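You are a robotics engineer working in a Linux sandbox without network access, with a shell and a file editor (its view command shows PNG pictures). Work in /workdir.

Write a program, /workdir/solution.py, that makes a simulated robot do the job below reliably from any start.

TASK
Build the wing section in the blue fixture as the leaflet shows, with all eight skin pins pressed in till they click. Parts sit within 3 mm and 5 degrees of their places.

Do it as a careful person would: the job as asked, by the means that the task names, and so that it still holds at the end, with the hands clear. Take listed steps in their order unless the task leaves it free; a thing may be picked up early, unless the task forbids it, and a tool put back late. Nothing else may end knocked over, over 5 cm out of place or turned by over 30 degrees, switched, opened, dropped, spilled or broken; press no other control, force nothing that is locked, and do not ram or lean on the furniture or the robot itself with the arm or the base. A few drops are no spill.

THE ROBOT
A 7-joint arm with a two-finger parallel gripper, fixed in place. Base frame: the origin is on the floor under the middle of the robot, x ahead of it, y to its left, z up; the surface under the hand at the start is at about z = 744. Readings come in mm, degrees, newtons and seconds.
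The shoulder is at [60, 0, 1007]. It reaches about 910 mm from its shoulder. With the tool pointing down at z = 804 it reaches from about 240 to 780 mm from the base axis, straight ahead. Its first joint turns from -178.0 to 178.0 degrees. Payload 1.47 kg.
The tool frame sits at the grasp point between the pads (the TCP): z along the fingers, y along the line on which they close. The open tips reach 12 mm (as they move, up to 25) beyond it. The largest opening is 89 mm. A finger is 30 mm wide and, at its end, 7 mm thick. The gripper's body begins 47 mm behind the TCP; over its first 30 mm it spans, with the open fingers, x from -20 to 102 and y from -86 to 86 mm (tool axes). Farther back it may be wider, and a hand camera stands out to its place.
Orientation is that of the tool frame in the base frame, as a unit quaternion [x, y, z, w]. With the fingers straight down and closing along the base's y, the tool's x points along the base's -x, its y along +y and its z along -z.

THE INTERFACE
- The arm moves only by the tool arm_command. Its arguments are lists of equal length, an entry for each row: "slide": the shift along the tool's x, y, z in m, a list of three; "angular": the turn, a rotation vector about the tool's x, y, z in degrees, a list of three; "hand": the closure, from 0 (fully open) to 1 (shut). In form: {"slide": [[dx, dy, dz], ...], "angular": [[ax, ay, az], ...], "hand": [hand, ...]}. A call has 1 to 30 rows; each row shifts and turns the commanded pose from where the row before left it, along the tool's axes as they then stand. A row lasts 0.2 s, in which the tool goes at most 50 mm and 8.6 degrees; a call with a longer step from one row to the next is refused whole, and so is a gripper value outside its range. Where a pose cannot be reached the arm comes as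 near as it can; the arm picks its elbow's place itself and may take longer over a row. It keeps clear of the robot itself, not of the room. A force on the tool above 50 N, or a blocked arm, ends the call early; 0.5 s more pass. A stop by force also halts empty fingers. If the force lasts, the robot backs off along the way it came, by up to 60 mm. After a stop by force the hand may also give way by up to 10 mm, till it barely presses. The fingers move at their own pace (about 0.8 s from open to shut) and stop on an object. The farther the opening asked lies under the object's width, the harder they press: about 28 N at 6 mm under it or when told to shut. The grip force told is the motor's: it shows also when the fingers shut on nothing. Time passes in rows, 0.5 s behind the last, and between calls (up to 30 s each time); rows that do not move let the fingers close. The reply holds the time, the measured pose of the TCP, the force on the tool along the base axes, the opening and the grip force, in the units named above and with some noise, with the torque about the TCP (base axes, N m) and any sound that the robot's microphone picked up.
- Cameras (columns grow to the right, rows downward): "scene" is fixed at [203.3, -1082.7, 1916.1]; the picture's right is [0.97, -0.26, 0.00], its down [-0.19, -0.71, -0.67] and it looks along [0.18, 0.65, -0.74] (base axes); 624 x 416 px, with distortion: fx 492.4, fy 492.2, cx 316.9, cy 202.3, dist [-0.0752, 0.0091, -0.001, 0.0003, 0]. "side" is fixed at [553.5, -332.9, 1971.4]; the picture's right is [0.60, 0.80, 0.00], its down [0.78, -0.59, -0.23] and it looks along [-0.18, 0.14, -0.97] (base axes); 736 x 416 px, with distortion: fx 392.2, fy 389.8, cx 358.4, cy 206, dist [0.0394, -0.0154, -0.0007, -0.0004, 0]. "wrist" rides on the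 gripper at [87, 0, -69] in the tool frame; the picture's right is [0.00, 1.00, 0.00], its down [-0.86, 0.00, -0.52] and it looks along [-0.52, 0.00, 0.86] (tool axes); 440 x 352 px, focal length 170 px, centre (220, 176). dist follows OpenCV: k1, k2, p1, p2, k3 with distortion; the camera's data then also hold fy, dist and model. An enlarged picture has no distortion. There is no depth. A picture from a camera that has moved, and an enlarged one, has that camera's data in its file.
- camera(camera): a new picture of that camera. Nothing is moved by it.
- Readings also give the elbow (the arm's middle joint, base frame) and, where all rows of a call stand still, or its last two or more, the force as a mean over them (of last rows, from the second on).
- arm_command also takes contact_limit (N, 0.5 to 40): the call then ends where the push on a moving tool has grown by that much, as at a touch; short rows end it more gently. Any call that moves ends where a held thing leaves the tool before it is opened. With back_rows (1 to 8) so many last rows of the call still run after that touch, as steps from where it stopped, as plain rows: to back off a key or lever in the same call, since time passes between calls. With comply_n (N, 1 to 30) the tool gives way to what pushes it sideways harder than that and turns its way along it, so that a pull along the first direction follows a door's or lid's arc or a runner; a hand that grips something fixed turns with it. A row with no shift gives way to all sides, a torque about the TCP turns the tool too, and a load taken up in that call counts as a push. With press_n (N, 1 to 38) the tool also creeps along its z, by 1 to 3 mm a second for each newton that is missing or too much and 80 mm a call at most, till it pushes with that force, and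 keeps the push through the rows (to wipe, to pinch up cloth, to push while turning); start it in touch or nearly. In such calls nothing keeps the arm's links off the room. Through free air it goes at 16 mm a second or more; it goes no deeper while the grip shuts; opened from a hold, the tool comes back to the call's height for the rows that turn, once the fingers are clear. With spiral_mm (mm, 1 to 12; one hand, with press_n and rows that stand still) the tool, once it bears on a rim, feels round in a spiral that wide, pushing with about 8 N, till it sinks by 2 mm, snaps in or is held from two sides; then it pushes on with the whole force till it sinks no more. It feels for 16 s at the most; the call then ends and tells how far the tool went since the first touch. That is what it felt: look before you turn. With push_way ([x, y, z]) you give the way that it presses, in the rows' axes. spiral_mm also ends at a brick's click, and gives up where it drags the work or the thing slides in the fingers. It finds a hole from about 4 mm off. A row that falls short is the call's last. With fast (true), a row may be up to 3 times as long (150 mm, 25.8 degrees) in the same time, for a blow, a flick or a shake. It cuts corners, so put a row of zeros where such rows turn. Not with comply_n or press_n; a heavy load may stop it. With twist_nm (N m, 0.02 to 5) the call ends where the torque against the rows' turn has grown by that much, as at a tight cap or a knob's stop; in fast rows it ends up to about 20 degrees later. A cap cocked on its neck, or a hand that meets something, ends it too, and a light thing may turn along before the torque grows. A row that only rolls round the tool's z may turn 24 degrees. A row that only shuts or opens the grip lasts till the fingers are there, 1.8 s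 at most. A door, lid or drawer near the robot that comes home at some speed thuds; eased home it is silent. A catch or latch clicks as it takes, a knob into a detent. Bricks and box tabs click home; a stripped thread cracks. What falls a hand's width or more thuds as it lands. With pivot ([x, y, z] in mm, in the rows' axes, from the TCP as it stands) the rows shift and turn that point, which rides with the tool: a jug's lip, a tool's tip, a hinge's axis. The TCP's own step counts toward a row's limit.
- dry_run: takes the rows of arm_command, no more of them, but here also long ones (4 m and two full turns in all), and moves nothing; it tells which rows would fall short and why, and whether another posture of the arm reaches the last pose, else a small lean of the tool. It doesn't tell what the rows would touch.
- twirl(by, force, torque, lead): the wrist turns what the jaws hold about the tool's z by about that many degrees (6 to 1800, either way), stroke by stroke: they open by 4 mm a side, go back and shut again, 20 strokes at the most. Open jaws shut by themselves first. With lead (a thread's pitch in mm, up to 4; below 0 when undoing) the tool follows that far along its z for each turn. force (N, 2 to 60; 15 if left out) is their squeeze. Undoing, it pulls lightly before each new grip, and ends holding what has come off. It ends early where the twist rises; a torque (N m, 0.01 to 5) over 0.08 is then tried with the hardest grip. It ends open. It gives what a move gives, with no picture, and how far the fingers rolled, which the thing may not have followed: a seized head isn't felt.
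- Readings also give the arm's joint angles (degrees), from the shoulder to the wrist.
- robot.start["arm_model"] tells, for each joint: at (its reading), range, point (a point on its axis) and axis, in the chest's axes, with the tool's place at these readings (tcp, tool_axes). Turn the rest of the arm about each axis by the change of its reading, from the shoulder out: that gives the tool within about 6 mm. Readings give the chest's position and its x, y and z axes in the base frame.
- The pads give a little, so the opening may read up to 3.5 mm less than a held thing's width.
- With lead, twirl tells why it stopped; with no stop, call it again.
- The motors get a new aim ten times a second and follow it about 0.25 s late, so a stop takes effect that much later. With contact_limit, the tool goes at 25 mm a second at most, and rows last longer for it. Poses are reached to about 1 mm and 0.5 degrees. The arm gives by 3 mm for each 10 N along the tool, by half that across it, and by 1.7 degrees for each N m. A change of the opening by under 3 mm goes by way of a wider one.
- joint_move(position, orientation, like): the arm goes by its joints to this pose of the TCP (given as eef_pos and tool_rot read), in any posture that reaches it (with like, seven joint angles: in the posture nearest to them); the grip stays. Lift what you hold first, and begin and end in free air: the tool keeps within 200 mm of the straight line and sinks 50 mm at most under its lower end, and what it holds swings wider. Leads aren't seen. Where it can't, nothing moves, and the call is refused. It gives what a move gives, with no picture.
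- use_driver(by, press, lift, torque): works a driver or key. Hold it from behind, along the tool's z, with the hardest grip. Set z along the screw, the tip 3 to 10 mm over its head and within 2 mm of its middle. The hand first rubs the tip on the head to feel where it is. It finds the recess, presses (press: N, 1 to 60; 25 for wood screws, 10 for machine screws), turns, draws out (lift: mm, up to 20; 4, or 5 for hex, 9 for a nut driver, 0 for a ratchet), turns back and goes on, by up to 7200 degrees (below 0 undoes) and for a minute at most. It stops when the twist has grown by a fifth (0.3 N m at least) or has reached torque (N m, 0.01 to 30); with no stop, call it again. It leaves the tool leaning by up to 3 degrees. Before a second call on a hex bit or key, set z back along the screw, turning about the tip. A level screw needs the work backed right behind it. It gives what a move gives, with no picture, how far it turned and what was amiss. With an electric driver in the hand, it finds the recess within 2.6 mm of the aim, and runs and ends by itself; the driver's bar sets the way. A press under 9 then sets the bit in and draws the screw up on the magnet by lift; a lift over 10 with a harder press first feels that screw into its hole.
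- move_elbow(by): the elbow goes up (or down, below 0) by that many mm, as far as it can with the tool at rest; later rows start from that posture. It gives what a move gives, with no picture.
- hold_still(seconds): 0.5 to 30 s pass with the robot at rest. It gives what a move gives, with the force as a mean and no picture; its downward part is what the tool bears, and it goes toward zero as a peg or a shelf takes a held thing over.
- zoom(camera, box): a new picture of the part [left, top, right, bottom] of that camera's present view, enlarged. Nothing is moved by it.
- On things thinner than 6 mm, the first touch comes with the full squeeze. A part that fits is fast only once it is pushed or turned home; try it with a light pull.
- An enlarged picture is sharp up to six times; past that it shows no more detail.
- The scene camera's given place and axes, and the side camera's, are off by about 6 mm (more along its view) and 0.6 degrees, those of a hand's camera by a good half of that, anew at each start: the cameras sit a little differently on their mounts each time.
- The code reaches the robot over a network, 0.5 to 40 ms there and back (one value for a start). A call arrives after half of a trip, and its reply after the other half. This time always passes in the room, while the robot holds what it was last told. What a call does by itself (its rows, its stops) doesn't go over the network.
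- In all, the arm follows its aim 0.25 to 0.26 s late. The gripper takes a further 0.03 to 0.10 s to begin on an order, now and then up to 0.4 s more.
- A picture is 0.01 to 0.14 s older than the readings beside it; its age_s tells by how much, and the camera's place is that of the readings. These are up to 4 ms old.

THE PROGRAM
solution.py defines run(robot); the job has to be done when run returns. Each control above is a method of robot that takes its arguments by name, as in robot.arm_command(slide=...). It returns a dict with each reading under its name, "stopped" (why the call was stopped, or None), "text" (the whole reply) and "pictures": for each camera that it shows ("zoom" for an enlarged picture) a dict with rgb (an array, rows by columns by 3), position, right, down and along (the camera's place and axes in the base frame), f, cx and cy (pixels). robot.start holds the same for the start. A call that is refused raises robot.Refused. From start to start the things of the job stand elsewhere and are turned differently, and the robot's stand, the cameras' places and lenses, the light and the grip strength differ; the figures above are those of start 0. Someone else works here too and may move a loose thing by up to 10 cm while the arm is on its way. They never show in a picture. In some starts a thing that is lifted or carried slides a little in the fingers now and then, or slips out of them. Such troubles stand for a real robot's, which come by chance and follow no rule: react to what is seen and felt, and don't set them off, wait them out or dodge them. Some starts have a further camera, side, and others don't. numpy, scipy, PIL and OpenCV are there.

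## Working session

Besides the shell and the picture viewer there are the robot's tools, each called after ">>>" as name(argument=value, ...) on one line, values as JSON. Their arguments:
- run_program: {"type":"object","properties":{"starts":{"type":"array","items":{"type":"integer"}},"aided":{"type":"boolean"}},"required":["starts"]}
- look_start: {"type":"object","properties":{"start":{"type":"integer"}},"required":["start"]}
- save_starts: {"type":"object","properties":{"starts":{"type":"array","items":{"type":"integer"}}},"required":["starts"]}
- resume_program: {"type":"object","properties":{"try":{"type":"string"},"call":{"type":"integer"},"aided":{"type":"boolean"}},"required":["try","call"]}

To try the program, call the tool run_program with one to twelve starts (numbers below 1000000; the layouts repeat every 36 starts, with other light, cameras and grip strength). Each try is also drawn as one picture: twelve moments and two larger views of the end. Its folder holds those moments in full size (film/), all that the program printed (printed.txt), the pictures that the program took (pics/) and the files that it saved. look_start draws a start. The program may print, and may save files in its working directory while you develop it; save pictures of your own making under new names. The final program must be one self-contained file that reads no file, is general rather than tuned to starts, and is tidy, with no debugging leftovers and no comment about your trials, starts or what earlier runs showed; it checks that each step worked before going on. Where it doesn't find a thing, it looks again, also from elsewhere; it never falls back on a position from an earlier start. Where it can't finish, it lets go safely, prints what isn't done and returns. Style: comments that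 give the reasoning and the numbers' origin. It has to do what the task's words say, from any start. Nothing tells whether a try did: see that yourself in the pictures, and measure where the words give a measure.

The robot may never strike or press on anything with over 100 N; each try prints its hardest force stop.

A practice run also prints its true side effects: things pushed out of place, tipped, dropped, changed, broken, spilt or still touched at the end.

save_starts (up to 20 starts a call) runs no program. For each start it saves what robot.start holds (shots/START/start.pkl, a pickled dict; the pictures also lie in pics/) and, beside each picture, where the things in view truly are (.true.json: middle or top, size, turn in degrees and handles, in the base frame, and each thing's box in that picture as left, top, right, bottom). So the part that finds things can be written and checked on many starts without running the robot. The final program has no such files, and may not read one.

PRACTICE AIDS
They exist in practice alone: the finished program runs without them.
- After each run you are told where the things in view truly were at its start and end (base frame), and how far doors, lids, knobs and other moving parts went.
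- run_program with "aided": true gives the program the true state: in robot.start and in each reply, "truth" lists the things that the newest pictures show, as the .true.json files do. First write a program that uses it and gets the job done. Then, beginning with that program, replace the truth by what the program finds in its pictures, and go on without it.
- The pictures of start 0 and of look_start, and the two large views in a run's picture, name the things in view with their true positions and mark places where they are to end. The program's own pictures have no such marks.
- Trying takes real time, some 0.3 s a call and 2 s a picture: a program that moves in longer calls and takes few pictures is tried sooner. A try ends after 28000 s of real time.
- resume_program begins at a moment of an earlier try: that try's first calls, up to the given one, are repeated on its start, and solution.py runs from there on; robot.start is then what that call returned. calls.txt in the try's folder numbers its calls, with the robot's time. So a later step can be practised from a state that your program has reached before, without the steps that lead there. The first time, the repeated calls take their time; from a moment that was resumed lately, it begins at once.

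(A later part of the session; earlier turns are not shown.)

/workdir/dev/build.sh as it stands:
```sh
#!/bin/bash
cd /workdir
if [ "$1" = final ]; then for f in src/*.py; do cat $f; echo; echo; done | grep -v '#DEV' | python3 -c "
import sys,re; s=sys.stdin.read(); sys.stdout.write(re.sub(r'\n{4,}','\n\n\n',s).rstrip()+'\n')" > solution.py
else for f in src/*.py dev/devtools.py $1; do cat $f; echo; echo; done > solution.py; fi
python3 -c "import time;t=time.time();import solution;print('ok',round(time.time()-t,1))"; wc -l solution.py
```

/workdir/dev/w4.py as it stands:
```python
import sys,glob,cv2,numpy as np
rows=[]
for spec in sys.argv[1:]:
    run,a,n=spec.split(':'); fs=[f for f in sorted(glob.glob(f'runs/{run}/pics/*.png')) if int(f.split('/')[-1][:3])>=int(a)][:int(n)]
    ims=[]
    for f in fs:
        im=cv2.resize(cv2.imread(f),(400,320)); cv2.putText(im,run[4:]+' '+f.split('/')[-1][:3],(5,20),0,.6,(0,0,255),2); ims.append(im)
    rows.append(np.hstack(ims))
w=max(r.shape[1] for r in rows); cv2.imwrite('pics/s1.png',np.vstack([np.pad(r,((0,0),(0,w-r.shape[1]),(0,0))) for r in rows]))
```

```bash
cd /workdir && python3 dev/w4.py 035_start63:192:4 035_start63:222:4 035_start63:259:5 035_start63:276:4; sed -n 1,84p dev/lib.py
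```

```text
import glob,pickle,time,sys
for f in sorted(glob.glob("/workdir/src/*.py"))+["/workdir/dev/devtools.py"]: exec(compile(open(f).read(),f,"exec"))
DEV["echo"]=True
from PIL import Image
np.set_printoptions(suppress=True,linewidth=200,precision=2)
def meta(s): return pickle.load(open(f'/workdir/runs/009_start{s}/meta.pkl','rb'))
def draw(v,bodies,z=2,others=(),box=None):
    im=cv2.resize(v.rgb.clip(0,255).astype(np.uint8),None,fx=z,fy=z,interpolation=cv2.INTER_CUBIC)
    hid=cv2.dilate(v.render(list(others)+v.hand)[0],np.ones((3,3)))
    for sh,T in bodies:
        k,n,found,w=v.edges(sh,T,hid,2.5); uv=v.project(apply(T,sh.points[k])); e=np.sum((found-uv)*n,1)
        for p,ee,ww in zip(uv,e,w):
            c=(0,255,0) if abs(ee)<0.8 and ww>0.2 else (255,0,255) if ww>0.2 else (255,255,0)
            cv2.circle(im,(int((p[0]*z-.5)*16),int((p[1]*z-.5)*16)),12,c,-1,cv2.LINE_AA,4)
    return im if box is None else im[box[1]*z:box[3]*z,box[0]*z:box[2]*z]
def show(ims,cols=2,f='/workdir/pics/s1.png'):
    h=max(i.shape[0] for i in ims); w=max(i.shape[1] for i in ims); A=np.zeros((h*((len(ims)+cols-1)//cols),w*cols,3),np.uint8)
    for k,i in enumerate(ims): A[k//cols*h:k//cols*h+i.shape[0],k%cols*w:k%cols*w+i.shape[1]]=i
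    Image.fromarray(A).save(f)
def W0(M):
    ribs=[t for m in M[:6] for t in m['truth'] if t['name']=='wing rib']; yaw=ribs[0]['yaw']+90
    c=np.unique([t['centre'] for t in ribs],axis=0).mean(0)
    T=pose(c)@turn('z',yaw)@shift(-1,-265.5,0); T[2,3]=752; return T
import json
X0=nudge(np.array([-0.28,-0.55,-4.63,-0.058,0.026,-0.171]))
def load(f,E=X0):
    if not f.endswith('png'): f=glob.glob(f'/workdir/runs/{f[:3]}_start0/pics/{f[4:]}_*.png')[0]
    c=json.load(open(f[:-4]+'.json')); c['rgb']=np.array(Image.open(f).convert('RGB')); v=View(c); v.T=v.T@E; return v
def fitdims(make,par,sets,free,eye,search=(2.5,)*6,sig=2.0,others=()):
    # sets: list of [T, views]
    names=list(par); x0=np.array([par[n] for n in names],float); x=x0.copy(); n=len(x); moved=np.zeros((len(sets),12))
    pr=1/np.maximum(np.r_[free,eye],1e-4)**2; Es=[np.eye(4) for _ in sets]
    for reach in search:
        sh=make(**dict(zip(names,x))); D=[]
        for i in range(n):
            for eps in (1e-4,-1e-4):
                y=x.copy(); y[i]+=eps; P=make(**dict(zip(names,y))).points
                if P.shape==sh.points.shape: break
            D.append((P-sh.points)/eps)
        D=np.array(D); N=n+12*len(sets); H=np.zeros((N,N)); b=np.zeros(N); es=[]
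        for si,(T,V) in enumerate(sets):
            for v in V:
                hid=cv2.dilate(v.render(list(others)+v.hand)[0],np.ones((3,3)))
                k,normal,found,weight=v.edges(sh,T,hid,reach); C=inv(v.T)@T; Q=apply(C,sh.points[k])
                if not len(k): continue
                g=v.f/Q[:,2:]*np.c_[normal,-np.sum(normal*Q[:,:2],1)/Q[:,2]]; h=g@C[:3,:3]
                J=np.zeros((len(k),N)); J[:,:n]=np.einsum('nkd,kd->kn',D[:,k],h)
                J[:,n+12*si:n+12*si+12]=np.c_[h,np.radians(np.cross(sh.points[k],h)),-g,-np.radians(np.cross(Q,g))]
                e=np.sum(normal*(found-v.pixels(Q)),1); w=weight/(1+(e/(reach/2.5))**2)**2/0.3**2; es.append(e[weight>0.2])
                H+=J.T@(w[:,None]*J); b+=J.T@(w*e)
        P=np.r_[np.full(n,1/sig**2),np.tile(pr,len(sets))]; H+=np.diag(P); b-=P*np.r_[x-x0,moved.ravel()]
        d=np.linalg.solve(H,b); x+=d[:n]; dd=d[n:].reshape(-1,12); moved+=dd
        for si,S in enumerate(sets):
            S[0]=S[0]@nudge(dd[si,:6]); Es[si]=Es[si]@nudge(dd[si,6:])
            for v in S[1]: v.T=v.T@nudge(dd[si,6:])
    e=np.concatenate(es); sd=np.sqrt(np.diag(np.linalg.inv(H)))[:n]
    print({k:(round(a,2),round(s,2)) for k,a,s in zip(names,x.tolist(),sd.tolist())},'med',np.median(abs(e)).round(3),'in',np.mean(abs(e)<0.8).round(2))
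    return dict(zip(names,x)),sh,Es
try: CAL=pickle.load(open('/workdir/dev/cal.pkl','rb'))
except Exception: CAL={}
def cv(s,tag,n=None):
    out=[]
    for m in meta(s):
        if m['tag'].startswith(tag):
            v=View(m['pic'],CAL[s][2]); v.T=v.T@CAL[s][1]; v.m=m; v.tool=pose(m['p'],m['R']); out.append(v)
    return out if n is None else out[n]
def l0(n): 
    v=load(n,CAL[0][1]); v.cast=CAL[0][2]; return v
def layout(s):
    th=[]
    for c in ('scene','side','wrist'):
        try: th+=json.load(open(f'/workdir/shots/{s}/pics/000_{c}.true.json'))['things']
        except Exception: pass
    U={(t['name'],)+tuple(t['centre']):t for t in th}; th=list(U.values())
    ribs=[t for t in th if t['name']=='wing rib']; yaw=ribs[0]['yaw']+90
    T=pose(np.mean([t['centre'] for t in ribs],0))@turn('z',yaw)@shift(-1,-265.5,0); T[2,3]=752
    return T,yaw,th
def ortho(v,T,xr,yr,z=0,s=1.,grid=50):
    x=np.arange(xr[1],xr[0],-1/s); y=np.arange(yr[1],yr[0],-1/s)
    P=np.stack(np.broadcast_arrays(x[:,None],y[None],z),-1); uv=v.project(apply(T,P)); im=(sample(v.rgb,uv)*v.inside(uv)[...,None]).astype(np.uint8)
    if grid:
        for a in np.arange(np.ceil(xr[0]/grid)*grid,xr[1],grid): r=int((xr[1]-a)*s); im[r:r+1,::3]=(255,0,255); cv2.putText(im,'%d'%a,(1,r),0,.35,(255,255,0))
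        for a in np.arange(np.ceil(yr[0]/grid)*grid,yr[1],grid): r=int((yr[1]-a)*s); im[::3,r:r+1]=(255,0,255); cv2.putText(im,'%d'%a,(r,10),0,.35,(255,255,0))
    return im
```

View /workdir/pics/s1.png

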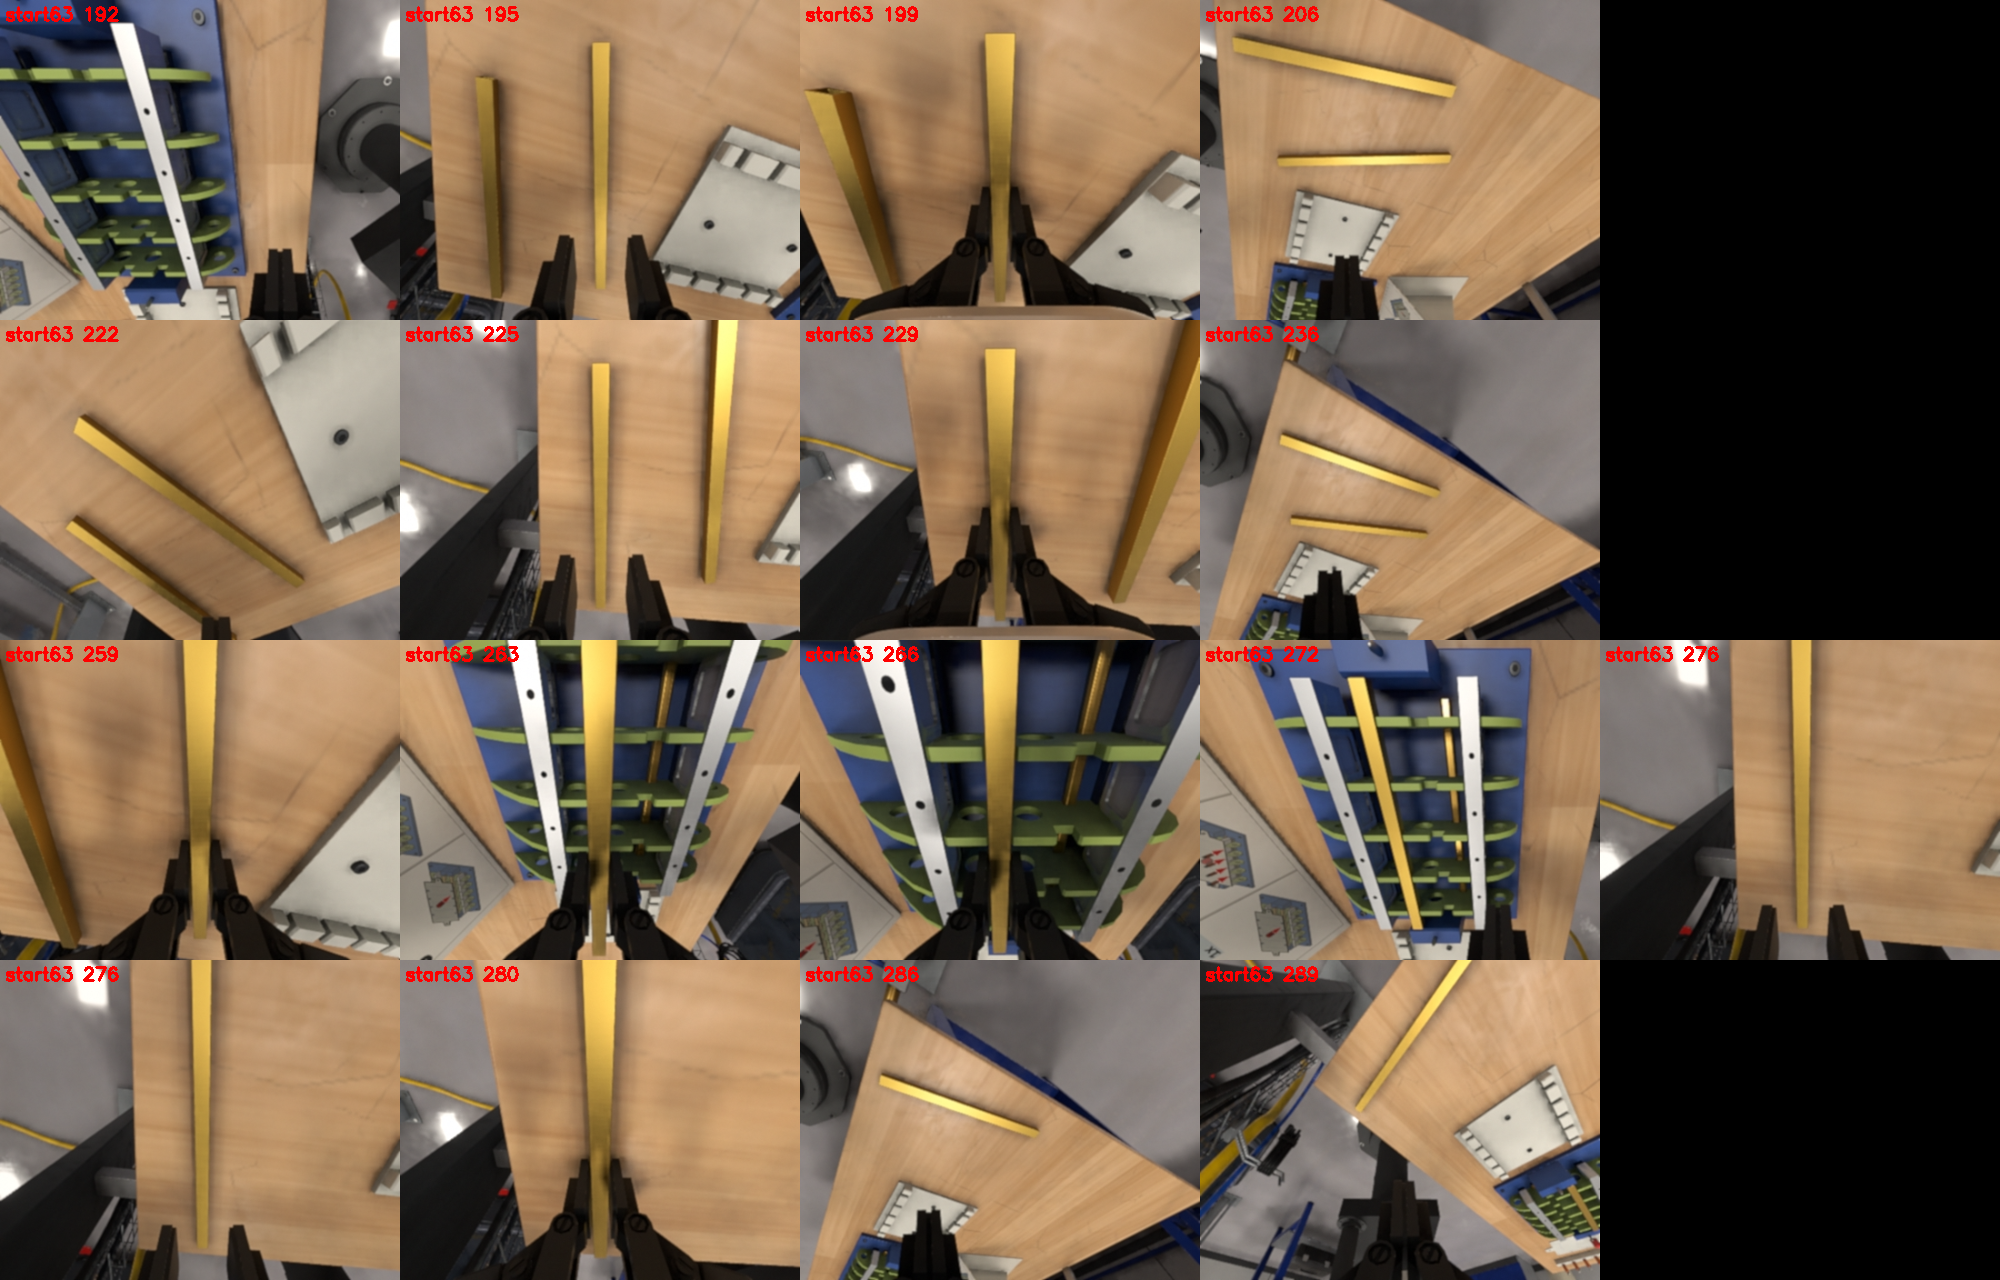

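```bash
cd /workdir && cp solution.py old/solution_final_1830.py && cp -r src old/src_1930 && echo "DROP['last']='stringer'; DROP['limit']=420" > dev/x_stop.py && dev/build.sh dev/x_stop.py
```

```text
ok 0.7
2039 solution.py
```

>>> run_program(starts=[35,63], aided=true)

```text
start 35: the program ran to its end; ended at 60 s after 42 calls; force stops 0; side effects: none; picture: runs/037_start35/film.png
truly, at the start (base frame, mm): wing rib middle [452.0, 238.0, 773.0], turned -90.0 degrees; wing rib middle [452.0, 204.0, 773.0], turned -90.0 degrees; wing rib middle [452.0, 170.0, 773.0], turned -90.0 degrees; wing rib middle [452.0, 136.0, 773.0], turned -90.0 degrees; wing rib middle [452.0, 102.0, 773.0], turned -90.0 degrees; wing spar middle [266.0, -354.0, 758.0], turned -88.0 degrees; stringer middle [407.0, 285.0, 746.0], turned -176.0 degrees; wing spar middle [419.0, -268.0, 758.0], turned -7.0 degrees; stringer middle [419.0, 396.0, 746.0], turned -30.0 degrees; skin panel middle [447.0, -450.0, 754.0], turned -4.0 degrees; skin pin middle [324.0, -552.0, 771.0], turned 0.0 degrees; skin pin middle [360.0, -552.0, 771.0], turned 0.0 degrees; skin pin middle [396.0, -552.0, 771.0], turned 0.0 degrees; skin pin middle [432.0, -552.0, 771.0], turned 0.0 degrees; skin pin middle [468.0, -552.0, 771.0], turned 0.0 degrees; skin pin middle [504.0, -552.0, 771.0], turned 0.0 degrees
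truly, at the end (base frame, mm): wing rib middle [452.0, 238.0, 773.0], turned -90.0 degrees; wing rib middle [452.0, 204.0, 773.0], turned -90.0 degrees; wing rib middle [452.0, 170.0, 773.0], turned -90.0 degrees; wing rib middle [452.0, 136.0, 773.0], turned -90.0 degrees; wing rib middle [452.0, 102.0, 773.0], turned -90.0 degrees; wing spar middle [266.0, -354.0, 758.0], turned -88.0 degrees; stringer middle [407.0, 285.0, 746.0], turned -176.0 degrees; wing spar middle [419.0, -268.0, 758.0], turned -7.0 degrees; stringer middle [419.0, 396.0, 746.0], turned -30.0 degrees; skin panel middle [447.0, -450.0, 754.0], turned -4.0 degrees; skin pin middle [324.0, -552.0, 771.0], turned 0.0 degrees; skin pin middle [360.0, -552.0, 771.0], turned 0.0 degrees; skin pin middle [396.0, -552.0, 771.0], turned 0.0 degrees; skin pin middle [432.0, -552.0, 771.0], turned 0.0 degrees; skin pin middle [468.0, -552.0, 771.0], turned 0.0 degrees; skin pin middle [504.0, -552.0, 771.0], turned 0.0 degrees
Stopping: not found: spar
Traceback (most recent call last):
  File "solution.py", line 1974, in run
    job.build()
    ~~~~~~~~~^^
  File "solution.py", line 1938, in build
    self.survey()
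    ~~~~~~~~~~~^^
  File "solution.py", line 1425, in survey
    raise GiveUp("not found: " + ", ".join(scene.missing()))
<run_path>.GiveUp: not found: spar
Not in place: 5 x rib, 2 x spar, 2 x stringer, 1 x skin, 8 x pin

start 63: the program ran to its end; ended at 291 s after 237 calls; force stops 0; side effects: none; picture: runs/037_start63/film.png
truly, at the start (base frame, mm): wing rib middle [223.0, 559.0, 773.0], turned -45.0 degrees; wing rib middle [247.0, 535.0, 773.0], turned -45.0 degrees; wing rib middle [271.0, 511.0, 773.0], turned -45.0 degrees; wing rib middle [295.0, 487.0, 773.0], turned -45.0 degrees; wing rib middle [315.0, 459.0, 773.0], turned -45.0 degrees; wing spar middle [573.0, 181.0, 758.0], turned 44.0 degrees; stringer middle [149.0, 621.0, 746.0], turned 63.0 degrees; wing spar middle [598.0, 135.0, 758.0], turned 49.0 degrees; stringer middle [45.0, 652.0, 746.0], turned 52.0 degrees; skin panel middle [706.0, 82.0, 754.0], turned 40.0 degrees; skin pin middle [690.0, -91.0, 771.0], turned 45.0 degrees; skin pin middle [716.0, -65.0, 771.0], turned 45.0 degrees; skin pin middle [741.0, -40.0, 771.0], turned 45.0 degrees; skin pin middle [767.0, -14.0, 771.0], turned 45.0 degrees; skin pin middle [792.0, 11.0, 771.0], turned 45.0 degrees; skin pin middle [817.0, 37.0, 771.0], turned 45.0 degrees
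truly, at the end (base frame, mm): wing rib middle [397.0, 398.0, 777.0], turned -45.0 degrees; wing rib middle [431.0, 365.0, 777.0], turned -45.0 degrees; wing rib middle [465.0, 331.0, 777.0], turned -45.0 degrees; wing rib middle [499.0, 297.0, 777.0], turned -45.0 degrees; wing rib middle [533.0, 263.0, 777.0], turned -45.0 degrees; wing spar middle [414.0, 280.0, 784.0], turned 135.0 degrees; stringer middle [442.0, 308.0, 796.0], turned -45.0 degrees; wing spar middle [499.0, 365.0, 784.0], turned -45.0 degrees; stringer middle [471.0, 336.0, 796.0], turned -45.0 degrees; skin panel middle [706.0, 82.0, 754.0], turned 40.0 degrees; skin pin middle [690.0, -91.0, 771.0], turned 45.0 degrees; skin pin middle [716.0, -65.0, 771.0], turned 45.0 degrees; skin pin middle [741.0, -40.0, 771.0], turned 45.0 degrees; skin pin middle [767.0, -14.0, 771.0], turned 45.0 degrees; skin pin middle [792.0, 11.0, 771.0], turned 45.0 degrees; skin pin middle [817.0, 37.0, 771.0], turned 45.0 degrees
Trying again: the stringer does not lie between the fingers as planned
Not in place: 1 x skin, 8 x pin
```

```bash
cd /workdir; ls; ls runs | tail -20; wc -l src/*; cat dev/build.sh; cat dev/lib.py
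```

```text
dev
old
pics
runs
shots
solution.py
src
start0
034_start26
034_start27
034_start28
034_start29
034_start30
034_start31
035_start32
035_start33
035_start34
035_start35
035_start56
035_start57
035_start58
035_start61
035_start63
035_start64
035_start65
035_start67
037_start35
037_start63
    16 src/00_head.py
   155 src/10_geometry.py
   269 src/20_models.py
   348 src/30_vision.py
   125 src/40_arm.py
   366 src/50_scene.py
   689 src/60_job.py
  1968 total
#!/bin/bash
cd /workdir
if [ "$1" = final ]; then for f in src/*.py; do cat $f; echo; echo; done | grep -v '#DEV' | python3 -c "
import sys,re; s=sys.stdin.read(); sys.stdout.write(re.sub(r'\n{4,}','\n\n\n',s).rstrip()+'\n')" > solution.py
else for f in src/*.py dev/devtools.py $1; do cat $f; echo; echo; done > solution.py; fi
python3 -c "import time;t=time.time();import solution;print('ok',round(time.time()-t,1))"; wc -l solution.py
import glob,pickle,time,sys
for f in sorted(glob.glob("/workdir/src/*.py"))+["/workdir/dev/devtools.py"]: exec(compile(open(f).read(),f,"exec"))
DEV["echo"]=True
from PIL import Image
np.set_printoptions(suppress=True,linewidth=200,precision=2)
def meta(s): return pickle.load(open(f'/workdir/runs/009_start{s}/meta.pkl','rb'))
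def draw(v,bodies,z=2,others=(),box=None):
    im=cv2.resize(v.rgb.clip(0,255).astype(np.uint8),None,fx=z,fy=z,interpolation=cv2.INTER_CUBIC)
    hid=cv2.dilate(v.render(list(others)+v.hand)[0],np.ones((3,3)))
    for sh,T in bodies:
        k,n,found,w=v.edges(sh,T,hid,2.5); uv=v.project(apply(T,sh.points[k])); e=np.sum((found-uv)*n,1)
        for p,ee,ww in zip(uv,e,w):
            c=(0,255,0) if abs(ee)<0.8 and ww>0.2 else (255,0,255) if ww>0.2 else (255,255,0)
            cv2.circle(im,(int((p[0]*z-.5)*16),int((p[1]*z-.5)*16)),12,c,-1,cv2.LINE_AA,4)
    return im if box is None else im[box[1]*z:box[3]*z,box[0]*z:box[2]*z]
def show(ims,cols=2,f='/workdir/pics/s1.png'):
    h=max(i.shape[0] for i in ims); w=max(i.shape[1] for i in ims); A=np.zeros((h*((len(ims)+cols-1)//cols),w*cols,3),np.uint8)
    for k,i in enumerate(ims): A[k//cols*h:k//cols*h+i.shape[0],k%cols*w:k%cols*w+i.shape[1]]=i
    Image.fromarray(A).save(f)
def W0(M):
    ribs=[t for m in M[:6] for t in m['truth'] if t['name']=='wing rib']; yaw=ribs[0]['yaw']+90
    c=np.unique([t['centre'] for t in ribs],axis=0).mean(0)
    T=pose(c)@turn('z',yaw)@shift(-1,-265.5,0); T[2,3]=752; return T
import json
X0=nudge(np.array([-0.28,-0.55,-4.63,-0.058,0.026,-0.171]))
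def load(f,E=X0):
    if not f.endswith('png'): f=glob.glob(f'/workdir/runs/{f[:3]}_start0/pics/{f[4:]}_*.png')[0]
    c=json.load(open(f[:-4]+'.json')); c['rgb']=np.array(Image.open(f).convert('RGB')); v=View(c); v.T=v.T@E; return v
def fitdims(make,par,sets,free,eye,search=(2.5,)*6,sig=2.0,others=()):
    # sets: list of [T, views]
    names=list(par); x0=np.array([par[n] for n in names],float); x=x0.copy(); n=len(x); moved=np.zeros((len(sets),12))
    pr=1/np.maximum(np.r_[free,eye],1e-4)**2; Es=[np.eye(4) for _ in sets]
    for reach in search:
        sh=make(**dict(zip(names,x))); D=[]
        for i in range(n):
            for eps in (1e-4,-1e-4):
                y=x.copy(); y[i]+=eps; P=make(**dict(zip(names,y))).points
                if P.shape==sh.points.shape: break
            D.append((P-sh.points)/eps)
        D=np.array(D); N=n+12*len(sets); H=np.zeros((N,N)); b=np.zeros(N); es=[]
        for si,(T,V) in enumerate(sets):
            for v in V:
                hid=cv2.dilate(v.render(list(others)+v.hand)[0],np.ones((3,3)))
                k,normal,found,weight=v.edges(sh,T,hid,reach); C=inv(v.T)@T; Q=apply(C,sh.points[k])
                if not len(k): continue
                g=v.f/Q[:,2:]*np.c_[normal,-np.sum(normal*Q[:,:2],1)/Q[:,2]]; h=g@C[:3,:3]
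                J=np.zeros((len(k),N)); J[:,:n]=np.einsum('nkd,kd->kn',D[:,k],h)
                J[:,n+12*si:n+12*si+12]=np.c_[h,np.radians(np.cross(sh.points[k],h)),-g,-np.radians(np.cross(Q,g))]
                e=np.sum(normal*(found-v.pixels(Q)),1); w=weight/(1+(e/(reach/2.5))**2)**2/0.3**2; es.append(e[weight>0.2])
                H+=J.T@(w[:,None]*J); b+=J.T@(w*e)
        P=np.r_[np.full(n,1/sig**2),np.tile(pr,len(sets))]; H+=np.diag(P); b-=P*np.r_[x-x0,moved.ravel()]
        d=np.linalg.solve(H,b); x+=d[:n]; dd=d[n:].reshape(-1,12); moved+=dd
        for si,S in enumerate(sets):
            S[0]=S[0]@nudge(dd[si,:6]); Es[si]=Es[si]@nudge(dd[si,6:])
            for v in S[1]: v.T=v.T@nudge(dd[si,6:])
    e=np.concatenate(es); sd=np.sqrt(np.diag(np.linalg.inv(H)))[:n]
    print({k:(round(a,2),round(s,2)) for k,a,s in zip(names,x.tolist(),sd.tolist())},'med',np.median(abs(e)).round(3),'in',np.mean(abs(e)<0.8).round(2))
    return dict(zip(names,x)),sh,Es
try: CAL=pickle.load(open('/workdir/dev/cal.pkl','rb'))
except Exception: CAL={}
def cv(s,tag,n=None):
    out=[]
    for m in meta(s):
        if m['tag'].startswith(tag):
            v=View(m['pic'],CAL[s][2]); v.T=v.T@CAL[s][1]; v.m=m; v.tool=pose(m['p'],m['R']); out.append(v)
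    return out if n is None else out[n]
def l0(n): 
    v=load(n,CAL[0][1]); v.cast=CAL[0][2]; return v
def layout(s):
    th=[]
    for c in ('scene','side','wrist'):
        try: th+=json.load(open(f'/workdir/shots/{s}/pics/000_{c}.true.json'))['things']
        except Exception: pass
    U={(t['name'],)+tuple(t['centre']):t for t in th}; th=list(U.values())
    ribs=[t for t in th if t['name']=='wing rib']; yaw=ribs[0]['yaw']+90
    T=pose(np.mean([t['centre'] for t in ribs],0))@turn('z',yaw)@shift(-1,-265.5,0); T[2,3]=752
    return T,yaw,th
def ortho(v,T,xr,yr,z=0,s=1.,grid=50):
    x=np.arange(xr[1],xr[0],-1/s); y=np.arange(yr[1],yr[0],-1/s)
    P=np.stack(np.broadcast_arrays(x[:,None],y[None],z),-1); uv=v.project(apply(T,P)); im=(sample(v.rgb,uv)*v.inside(uv)[...,None]).astype(np.uint8)
    if grid:
        for a in np.arange(np.ceil(xr[0]/grid)*grid,xr[1],grid): r=int((xr[1]-a)*s); im[r:r+1,::3]=(255,0,255); cv2.putText(im,'%d'%a,(1,r),0,.35,(255,255,0))
        for a in np.arange(np.ceil(yr[0]/grid)*grid,yr[1],grid): r=int((yr[1]-a)*s); im[::3,r:r+1]=(255,0,255); cv2.putText(im,'%d'%a,(r,10),0,.35,(255,255,0))
    return im
class FakeRobot:
    def __init__(s,n): s.start=pickle.load(open(f'/workdir/shots/{n}/start.pkl','rb'))
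def fake(n):
    r=FakeRobot(n); a=Arm(r); return r,a,Scene(r,a)
KINDS={k.name:k for k in STEPS}
def runviews(run):
    """records of a run with their View and Scene"""
    import os
    d=f'/workdir/runs/{run}'; R=[]; f=open(d+'/views.pkl','rb')
    while True:
        try: R.append(pickle.load(f))
        except EOFError: break
    files=sorted(p for p in glob.glob(d+'/pics/*.png') if not os.path.basename(p).startswith('000'))
    for r in R: r['file']=files[r['n']-1] if r['n']<=len(files) else None
    return R
def rview(r):
    sh=dict(r['shot']); sh['rgb']=np.array(Image.open(r['file']).convert('RGB')); v=View(sh,r['cast']); v.T=r['T']; v.tool=r['tool']; v.hand=[(hand_shape(round(r['gap'])),v.tool)]; return v
def rscene(r):
    _,a,sc=fake(0); sc.fixture=r['fixture']; sc.bench=sc.fixture@shift(z=-12); sc.rack,sc.bar,sc.stand=r['rack'],r['bar'],r['stand']; sc.mount,sc.eye,sc.bias,sc.grip=r['mount'],r['eye'],r['bias'],r['grip']
    for n,T,seated,held in r['parts']:
        p=Part(KINDS[n],T); p.seat=T if seated else None; sc.parts.append(p)
        if held: sc.held=p
    return sc
```

```bash
cd /workdir; cat src/50_scene.py
```

```text
# ---------------------------------------------------------------- what is where

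BENCH_Z = 744  # the task's figure for the surface; the fixture's fit then measures it
CAMERA_AT = np.array([87.0, 0, -69])  # the hand camera in the tool's frame, from the task
MOUNT_SLACK = (4, 4, 6, 0.6, 0.6, 0.6)  # how far off its stated place it may sit (mm, degrees)
ON_BENCH = (10, 10, 0.3, 0.1, 0.1, 5)  # how a thing that lies flat may differ from where it was last seen
BARELY = (1, 1, 0.3, 0.3, 0.3, 0.5)  # the same for one that was measured from four sides


def best_of(scored):
    return max(scored, key=lambda pair: pair[0])


class GiveUp(Exception):
    """The job can't be finished."""


class Part:
    def __init__(self, kind, T):
        self.kind, self.T = kind, T
        self.rest = T  # where it last stood as it should: a safe place to put it back
        self.seat = None  # its seat in the fixture, once it is known to sit there
        self.lost = False  # it isn't at T any more, but likely near there
        self.tried = []  # the sorts of grip that it was taken with, by their costs: another sort is liked better next time
        self.clicked = False  # a pin was heard to snap home

    def middle(self):
        return apply(self.T, self.kind.middle)

    def distance(self, other):
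        """The gap between the two parts, to about 10 mm."""
        a, b = (apply(part.T, part.kind.shape.points[::5]) for part in (self, other))
        return norm(a[:, None] - b, axis=2).min()

    def askew(self):
        """Whether it lies otherwise than where it last stood properly."""
        d = offset(self.rest, self.T)
        return norm(d[:3]) > 6 or slant(self.T[:3, 2]) > 6


class Scene:
    """The hand camera and the model of the bench that is built from its pictures."""

    def __init__(self, robot, arm):
        self.robot, self.arm = robot, arm
        first = View(robot.start["pictures"]["wrist"])
        self.mount = inv(arm.T) @ first.T  # the camera as stated, in the tool's frame
        self.bias = np.zeros(3)  # between the camera's stated place and the tool's readings, in the base frame
        self.eye = np.eye(4)  # the camera as it really sits, against its stated pose
        self.cast = None
        self.pairs = []
        self.fixture = self.bench = self.extent = self.beyond = self.rack = self.bar = self.stand = None
        self.parts = []
        self.held = None  # the part in the fingers
        self.grip = None  # its pose in the tool's frame

    # ---- pictures

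    def picture(self, of=None):
        """A picture from the hand camera, enlarged on the points `of` if there are any."""
        if of is None:
            shot = self.robot.camera(camera="wrist")["pictures"]["wrist"]
        else:
            wide = self.robot.start["pictures"]["wrist"]
            size = np.array(wide["rgb"].shape[1::-1])
            uv = Camera(self.arm.T @ self.mount @ self.eye, wide["f"], (wide["cx"], wide["cy"]), *size).project(of)
            lo, hi = np.clip(uv.min(0) - 12, 0, size), np.clip(uv.max(0) + 12, 0, size)
            half = size / 2 * np.clip(np.max((hi - lo) / size), 0.25, 1)
            middle = np.clip((lo + hi) / 2, half, size - half)
            window = np.r_[middle - half, middle + half].round().astype(int).tolist()
            shot = self.robot.zoom(camera="wrist", box=window)["pictures"]["zoom"]
        view = View(shot, self.cast)
        view.stated = view.T
        self.pairs.append((self.arm.T, view.stated))
        self.place_view(view)
        devpic(self, view, shot)  #DEV
        return view

    def place_view(self, view):
        view.T = pose(-self.bias) @ view.stated @ self.eye
        view.tool = pose(-self.bias) @ view.stated @ inv(self.mount)
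        view.hand = [(hand_shape(round(self.arm.gap)), view.tool)]

    def viewpoint(self, target, distance, yaw, pitch, above=14):
        """A tool pose whose camera sees the target from that far, `above` degrees over the picture's middle.

        The camera's side of the hand points to the heading yaw, and pitch tips the fingers that way.
        """
        R = (turn("z", yaw) @ turn("y", -pitch) @ turn("x", 180))[:3, :3]
        sight = self.mount[:3, :3] @ (0, -np.sin(np.radians(above)), np.cos(np.radians(above)))
        return pose(target - R @ (CAMERA_AT + distance * sight), R)

    # ---- the model

    def bodies(self, without=()):
        fixed = [(FIXTURE, self.fixture), (DOWELS, self.fixture), (RACK, self.rack), (BAR, self.bar), (STAND, self.stand)]
        loose = [(p.kind.shape, p.T) for p in self.parts if p is not self.held and p not in without and not p.lost]
        return [(shape, T) for shape, T in fixed if T is not None] + loose

    def relief(self, frame, reach, without=()):
        return Relief(self.bodies(without) + [(BENCH, self.bench)], frame, reach)

    def fixture_guesses(self, views, around, reach, count):
        """Poses at which a blue plate of the fixture's size shows in the views."""
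        grid = from_above(pose((around[0], around[1], 0)), -reach, reach, -reach, reach, 6)
        z = BENCH_Z + 12
        places = best_places(level_map(views, "blue", grid, z), grid, z, rectangle(120, 149), count)
        return [T @ shift(-11) if T[:3, 0] @ self.arm.outward(T[:3, 3]) > 0 else T @ turn("z", 180) @ shift(-11)
                for T in places]

    def confirm_fixture(self, view, near):
        """The fixture's pose if it is in this view. Only the combs and posts tell which way round it is."""
        tries = []
        for guess in self.fixture_guesses([view], near, 400, 1):
            for T in (guess, guess @ shift(22) @ turn("z", 180)):
                T = fit(Shape(PLATE, 5), T, [view], (15, 15, 15, 1, 1, 4), search=(8, 5, 4))[0]
                tries.append(fit(FIXTURE, T, [view], (5, 5, 5, 1, 1, 2), search=(2.5, 2.5))[:2])
        T, score = max(tries, key=lambda t: t[1], default=(None, 0))
        devlog('confirm', [round(t[1], 2) for t in tries])  #DEV
        return pose(T[:3, 3]) @ turn("z", heading(T[:, 0])) if score > 0.65 else None

    def calibrate(self, views):
        """Fit the fixture's pose and the camera's seat on its mount together, and tie the camera to the tool's readings.

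        Views from far apart fix the camera's turn; views with the hand turned and tipped fix its shift.
        """
        free = (20, 20, 15, 0, 0, 4)
        T, _, first = fit(Shape(PLATE, 5), self.fixture, views, free, search=(10, 6, 4, 2.5), eye=MOUNT_SLACK)
        T, score, second = fit(FIXTURE, T, views, free, search=(2.5,) * 4, eye=MOUNT_SLACK)
        self.eye = self.eye @ first @ second
        # stated place = reading + bias + R @ mount; the last three rows lean on the task's figures where the poses say little.
        A = np.vstack([np.c_[tool[:3, :3], np.eye(3)] for tool, _ in self.pairs] + [0.3 * np.eye(3, 6)])
        b = np.concatenate([stated[:3, 3] - tool[:3, 3] for tool, stated in self.pairs] + [0.3 * CAMERA_AT])
        solution = np.linalg.lstsq(A, b, rcond=None)[0]
        turned = Rotation.from_matrix([tool[:3, :3].T @ stated[:3, :3] for tool, stated in self.pairs]).mean()
        self.fixture = pose(self.bias - solution[3:]) @ T
        self.bench = self.fixture @ shift(z=-12)
        self.mount, self.bias = pose(solution[:3], turned.as_matrix()), solution[3:]
        self.cast = np.median([view.wood_cast() for view in views], 0)
        for view in views:
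            self.place_view(view)
            view.cast, view.maps = self.cast, {}
        devlog('calib', self.fixture[:3, 3], heading(self.fixture[:, 0]), score, offset(np.eye(4), self.eye), solution)  #DEV
        return score

    def find_bench(self, views):
        """The bench top's outline: the hull of the wood that joins up with the fixture."""
        grid = from_above(self.bench, -500, 800, -900, 900, 5)
        wood = (level_map(views, "wood", grid, self.bench[2, 3]) > 0.5).astype(np.uint8)
        wood = cv2.morphologyEx(wood, cv2.MORPH_OPEN, np.ones((3, 3)))
        patches = cv2.findContours(cv2.dilate(wood, np.ones((9, 9))), cv2.RETR_EXTERNAL, cv2.CHAIN_APPROX_SIMPLE)[0]
        if not patches:
            raise GiveUp("the bench top can't be made out")
        rim = apply(inv(self.bench), grid.on_level(max(patches, key=cv2.contourArea)[:, 0] + 0.5, self.bench[2, 3]))
        lo, hi = rim.min(0) + 20, rim.max(0) - 20  # less what it was grown by
        self.extent = x0, x1, y0, y1 = lo[0], hi[0], lo[1], hi[1]
        # The grey floor would pass for aluminium, so all that lies beyond the bench's edges is blanked out.
        far = 2000
        self.beyond = Shape([(None, box(*sides, -1, 0)) for sides in ((-far, x0 + 8, -far, far), (x1 - 8, far, -far, far),
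                                                                      (-far, far, -far, y0 + 8), (-far, far, y1 - 8, far))])
        devlog('bench', np.array(self.extent))  #DEV

    def search(self, views, shape, colour, outline, height, rests, count, region=None, free=ON_BENCH, without=()):
        """Find a shape by its colour and outline at some height over the bench.

        rests: its possible poses relative to the outline. Gives (score, pose) pairs, the best first.
        """
        grid = from_above(self.bench, *(region or self.extent), 3)
        z, known, found = self.bench[2, 3] + height, self.bodies(without), []
        field = level_map(views, colour, grid, z, known + [(self.beyond, self.bench)])
        for place in best_places(field, grid, z, outline, count):
            p = place[:3, 3]
            near = sorted(views, key=lambda v: norm(v.T[:3, 3] - p) / v.f + 9 * ~v.inside(v.project(p), 20))[:3]
            for rest in rests:
                T, score, _ = fit(shape, place @ shift(z=-height) @ rest, near, free, known, search=(8, 4, 2.5, 2.5))
                found.append((score, T))
        found.sort(key=lambda f: -f[0])
        devlog('search', colour, [(round(s, 2), apply(inv(self.fixture), T[:3, 3]).round()) for s, T in found[:4]])  #DEV
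        return found

    def find_stand(self, views):
        """The leaflet's stand, by its white front edge behind the fixture: the one tall thing near the work."""
        rests = [turn("z", a) @ shift(-15) for a in (0, 180)]
        found = self.search(views, STAND, "white", rectangle(15, 210), 4, rests, 3, (140,) + self.extent[1:])
        self.stand = next((T for score, T in found if T[:3, 0] @ self.bench[:3, 0] > 0 and score > 0.5), None)

    def find_holders(self, views):
        """The rack with its ribs and the bar with its pins, each fitted as one body."""
        if self.rack is None:  # seen from one side the green is smeared, so the neighbouring slots are tried too
            loaded = Shape(sum((placed(RIB_BODY, T) for T in SLOTS), RACK_BODY), 6)
            rests = [turn("z", a) @ shift(-12.5, y) for a in (0, 180) for y in (-30, 0, 30)]
            for score, T in self.search(views, loaded, "green", rectangle(112, 75), 35, rests, 1)[:1]:
                if score > 0.62:
                    self.rack = T
                    self.parts += [Part(RIB, T @ slot) for slot in SLOTS]
        if self.bar is None:
            loaded = Shape(sum((placed(PIN_BODY, T) for T in SOCKETS), BAR_BODY))
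            for score, T in self.search(views, loaded, "white", rectangle(146, 14), 20, [np.eye(4)], 4)[:1]:
                if score > 0.62:
                    self.bar = T
                    self.parts += [Part(PIN, T @ socket) for socket in SOCKETS]

    def find_loose(self, views):
        """The skin, the stringers and the spars where they lie on the bench; each hides from the next search."""
        for kind, outline, height, rest in ((SKIN, np.array(SKIN_OUTLINE, float), 3, 0), (STRINGER, rectangle(122, 6), 8, 6),
                                            (SPAR, rectangle(122, 7), 36, 0)):
            missing = len(kind.seats) - sum(p.kind is kind for p in self.parts)
            if not missing:
                continue
            for score, T in self.search(views, kind.shape, kind.colour, outline, height, [shift(z=rest)], missing + 2):
                twin = any(p.kind is kind and abs(offset(p.T, T)[1]) < 12 and norm(offset(p.T, T)[:3]) < 200
                           for p in self.parts)
                if missing and score > 0.55 and not twin:
                    self.parts.append(Part(kind, T))
                    missing -= 1

    def missing(self):
        return [kind.name for kind in STEPS if sum(p.kind is kind for p in self.parts) < len(kind.seats)]

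    # ---- single parts

    def measure(self, part, T, frame, views, free, spread=None, likely=()):
        """Fit a part to the views, starting at T. Gives its pose and the score.

        free is what it may be off by in the axes of `frame`. Larger moves are tried too: the `likely` ones, and
        a search within `spread`. They have to fit clearly better, the more so the larger they are.
        Where moves are listed, the first fit stands for there having been none.
        """
        local, others = inv(frame) @ T, self.bodies([part])
        shape = part.kind.shape.placed(local)
        fits = [fit(shape, frame, views, np.minimum(free, 0.5) if likely else free, others, (8, 4, 2.5, 2.5, 2.5))]
        fits += [fit(shape, frame, views, free, others, (2.5, 2.5, 2.5))] if part.kind is SPAR else []
        fits += [fit(shape, frame @ move, views, free, others, (8, 4, 2.5, 2.5)) for move in likely]
        if spread is not None:
            start = scan(shape, part.kind.colour, [frame], spread, views, others)[0]
            fits.append(fit(shape, start, views, free, others, (4, 2.5, 2.5, 2.5)))
        found, score, _ = max(fits, key=lambda f: f[1] - 0.025 * (f is not fits[0]) - 0.001 * norm(offset(frame, f[0])))
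        if found is not fits[0][0]: devlog('   scanned', offset(fits[0][0], found), fits[0][1], score)  #DEV
        return found @ local, score

    def in_fingers(self):
        """The held part's pose in the tool's frame, and the score.

        The pads fix three of its six freedoms: it can slide along the tool's x and z and turn about y.
        Its weight pulls it down, which is nearly along the camera's view and easily taken for a smaller move.
        """
        kind = self.held.kind
        view = self.portrait(kind, self.arm.T @ self.grip, margin=5)
        pads = view.tool @ shift(z=18)
        free = (3, 0.3, 2, 0.15, 2, 2 if kind is SKIN else 0.15)
        spread = (6, 0, 12, 0, 30, 0) if kind is PIN else (50, 0, 8, 0, 15, 10 * (kind is SKIN))
        down = -pads[2, :3] * (1, 0, 1)
        slides = product((6, 12, 18, 24), [0]) if kind is PIN else product((4, 8, 12, 16), (0, -4, 4))
        likely = [np.eye(4)] + [pose(slide * down) @ turn("y", pitch) for slide, pitch in slides]
        T, score = self.measure(self.held, view.tool @ self.grip, pads, [view], free, spread, likely)
        return inv(view.tool) @ T, score

    def portrait(self, kind, T, margin=12):
        """A picture enlarged on a part at the pose T."""
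        lo, hi = kind.shape.corners.min(0) - margin, kind.shape.corners.max(0) + margin
        return self.picture(apply(T, [(x, y, z) for x in (lo[0], hi[0]) for y in (lo[1], hi[1]) for z in (lo[2], hi[2])]))

    def locate(self, part, views, region, cell, hints):
        """Find a part in any pose within a region of the bench, or at one of the poses hinted at. Gives the score and its pose.

        The long axis of a blob of its colour gives all but the roll about that axis, which is tried in steps.
        """
        kind, others = part.kind, self.bodies([part]) + [(self.beyond, self.bench)]
        shape = kind.shape.placed(pose(-kind.middle))
        heights = self.bench[2, 3] + np.arange(cell / 2, 125, cell)
        to_axis = inv(frame_along((0, 0, 0), np.eye(3)[kind.axis]))
        rolls = range(0, 360 // len(kind.rolls), 30)
        spread = {PIN: (6, 6, 12, 40, 40, 0), SKIN: (8, 8, 8, 15, 15, 10)}.get(kind, (40, 10, 10, 20, 6, 6))

        def tried(start):
            T, score, _ = fit(shape, start, views, (8, 5, 5, 10, 10, 0 if kind is PIN else 5), others, (6, 4, 2.5, 2.5))
            T = T @ pose(-kind.middle)
            devlog('   blob', apply(inv(self.fixture), T[:3, 3]).round(), T[:3, 2], score)  #DEV
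            sunk = apply(T, kind.shape.points)[:, 2].min() < self.bench[2, 3] - 5
            return score * (not sunk) - 0.1 * (kind is PIN and T[2, 2] < -0.7), T  # a pin hardly stands on its head

        found = [tried(T @ pose(kind.middle)) for T in hints]
        grid = from_above(self.bench, *region, cell)
        for blob in unexplained(views, "red" if kind is SKIN else kind.colour, others, grid, heights):
            if kind is SKIN:  # much on the bench is white, but only its knob is red
                groups = [[pose(blob.mean(0) - (0, 0, 13)) @ turn("z", a) for a in range(0, 180, 15)]]
            else:
                axis = np.linalg.eigh(np.cov(blob.T))[1][:, 2] if len(blob) > 3 else np.array([1.0, 0, 0])
                groups = [[frame_along(blob.mean(0), s * axis) @ turn("z", roll) @ to_axis for roll in rolls] for s in (1, -1)]
            if kind is PIN:  # so small a blob may be too round to show an axis
                groups += [[pose(blob.mean(0)) @ turn("z", a + half) @ turn("y", 90) for a in range(0, 180, 20)]
                           for half in (0, 180)]
            found += [tried(T) for guesses in groups for T in scan(shape, kind.colour, guesses, spread, views, others, keep=2)]
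            if max(score for score, _ in found) > 0.85:
                break
        if kind is not SPAR:
            return self.settled(part, *best_of(found), views)

        def rolled(angle):
            return shift(z=18) @ turn("x", angle) @ shift(z=-18)

        # Next to white things a spar's outline doesn't show by its colour, and only its narrow slots tell up from down.
        for moves in (map(shift, range(-60, 61, 6)), map(rolled, range(20, 360, 20))):
            score, T = best_of(found)
            found += [tried(T @ move @ pose(kind.middle)) for move in moves if score < 0.85]
        score, T = best_of(found)
        return best_of([self.settled(part, score, T, views),
                        self.settled(part, *tried(T @ rolled(180) @ pose(kind.middle)), views)])

    def settled(self, part, score, T, views):
        """Of the poses that look like T, the one whose top points up most; flat on the bench if that fits about as well."""
        kind = part.kind
        T = max((T @ turn("xyz"[kind.axis], roll) for roll in kind.rolls), key=lambda S: S[2, 2] - (kind is PIN) * S[2, 0])
        flat = self.laid_flat(kind, T)
        flat, flat_score = self.measure(part, flat, pose(apply(flat, kind.middle)), views, (5, 5, 1, 0.1, 0.1, 3))
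        devlog('   flat', flat_score, score, T[:3, 2])  #DEV
        if flat_score > score - 0.04 and norm(offset(flat, self.laid_flat(kind, flat))) < 2.5 and abs(flat[2, kind.axis]) < 0.1:
            return flat_score, self.laid_flat(kind, flat)
        return score, T

    def check_neighbours(self, part, views):
        """Mark as lost the loose parts within 70 mm of this one that show well, but not as they were: it has pushed them."""
        for other in self.parts:
            if other is part or other.seat is not None or other.distance(part) > 70:
                continue
            shape, rest = other.kind.shape, self.bodies([other])
            if other.kind is not PIN and sum(view.cover(shape, other.T, rest)[1] for view in views) > 1500:
                other.lost |= fit(shape, other.T, views, BARELY, rest, (2.5, 2.5))[1] < other.kind.proof + 0.05

    def check_stand(self, part, views):
        """The leaflet's stand is loose too: measure it afresh if the part has fallen near its front edge."""
        if self.stand is not None and np.all(abs(apply(inv(self.stand), part.middle())[:2]) < (100, 330)):
            rest = [body for body in self.bodies() if body[0] is not STAND]
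            T, score, _ = fit(STAND, self.stand, views, (10, 3, 0.3, 0.1, 0.1, 3), rest, (16, 8, 4, 2.5, 2.5))
            devlog('stand', offset(self.stand, T), score)  #DEV
            if score > 0.7:
                self.stand = T

    def laid_flat(self, kind, T):
        """The nearest pose in which the part lies flat on the bench."""
        up = np.eye(3)[np.argmax(abs(T[2, :3]))]
        axis = np.cross(up * np.sign(T[2, :3] @ up), T[2, :3])
        tip = nudge(np.r_[0, 0, 0, unit(axis) * np.degrees(np.arcsin(norm(axis)))])
        flat = T @ pose(kind.middle) @ tip @ pose(-kind.middle)
        return shift(z=self.bench[2, 3] - apply(flat, kind.shape.points)[:, 2].min()) @ flat

    def on_bench(self, points, margin):
        x, y, _ = apply(inv(self.bench), points).T
        x0, x1, y0, y1 = self.extent
        return min(x.min() - x0, x1 - x.max(), y.min() - y0, y1 - y.max()) > margin

    def on_fixture(self, part):
        return np.all(abs(apply(inv(self.fixture), part.middle())[:2] - (11, 0)) < (121, 150))

    def in_the_way(self, other, part, spare=0):
        """Whether the other leaves no room for a finger beside this part, or for tipping a spar off the rack."""
        beside_rack = abs(apply(inv(self.rack) @ other.T, other.kind.ridge)[:, 1]).min() < 84 + 50 + spare
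        return other.distance(part) < 30 + spare or part.kind is SPAR and beside_rack

    def strays(self):
        return [p for p in self.parts if p.seat is None and p.askew()]

    @staticmethod
    def covered(points, parts):
        """Whether one of these parts lies over any of the points."""
        return bool(parts) and Relief([(p.kind.shape, p.T) for p in parts], pose(points.mean(0)), 150).room(points, 0) < 0
```

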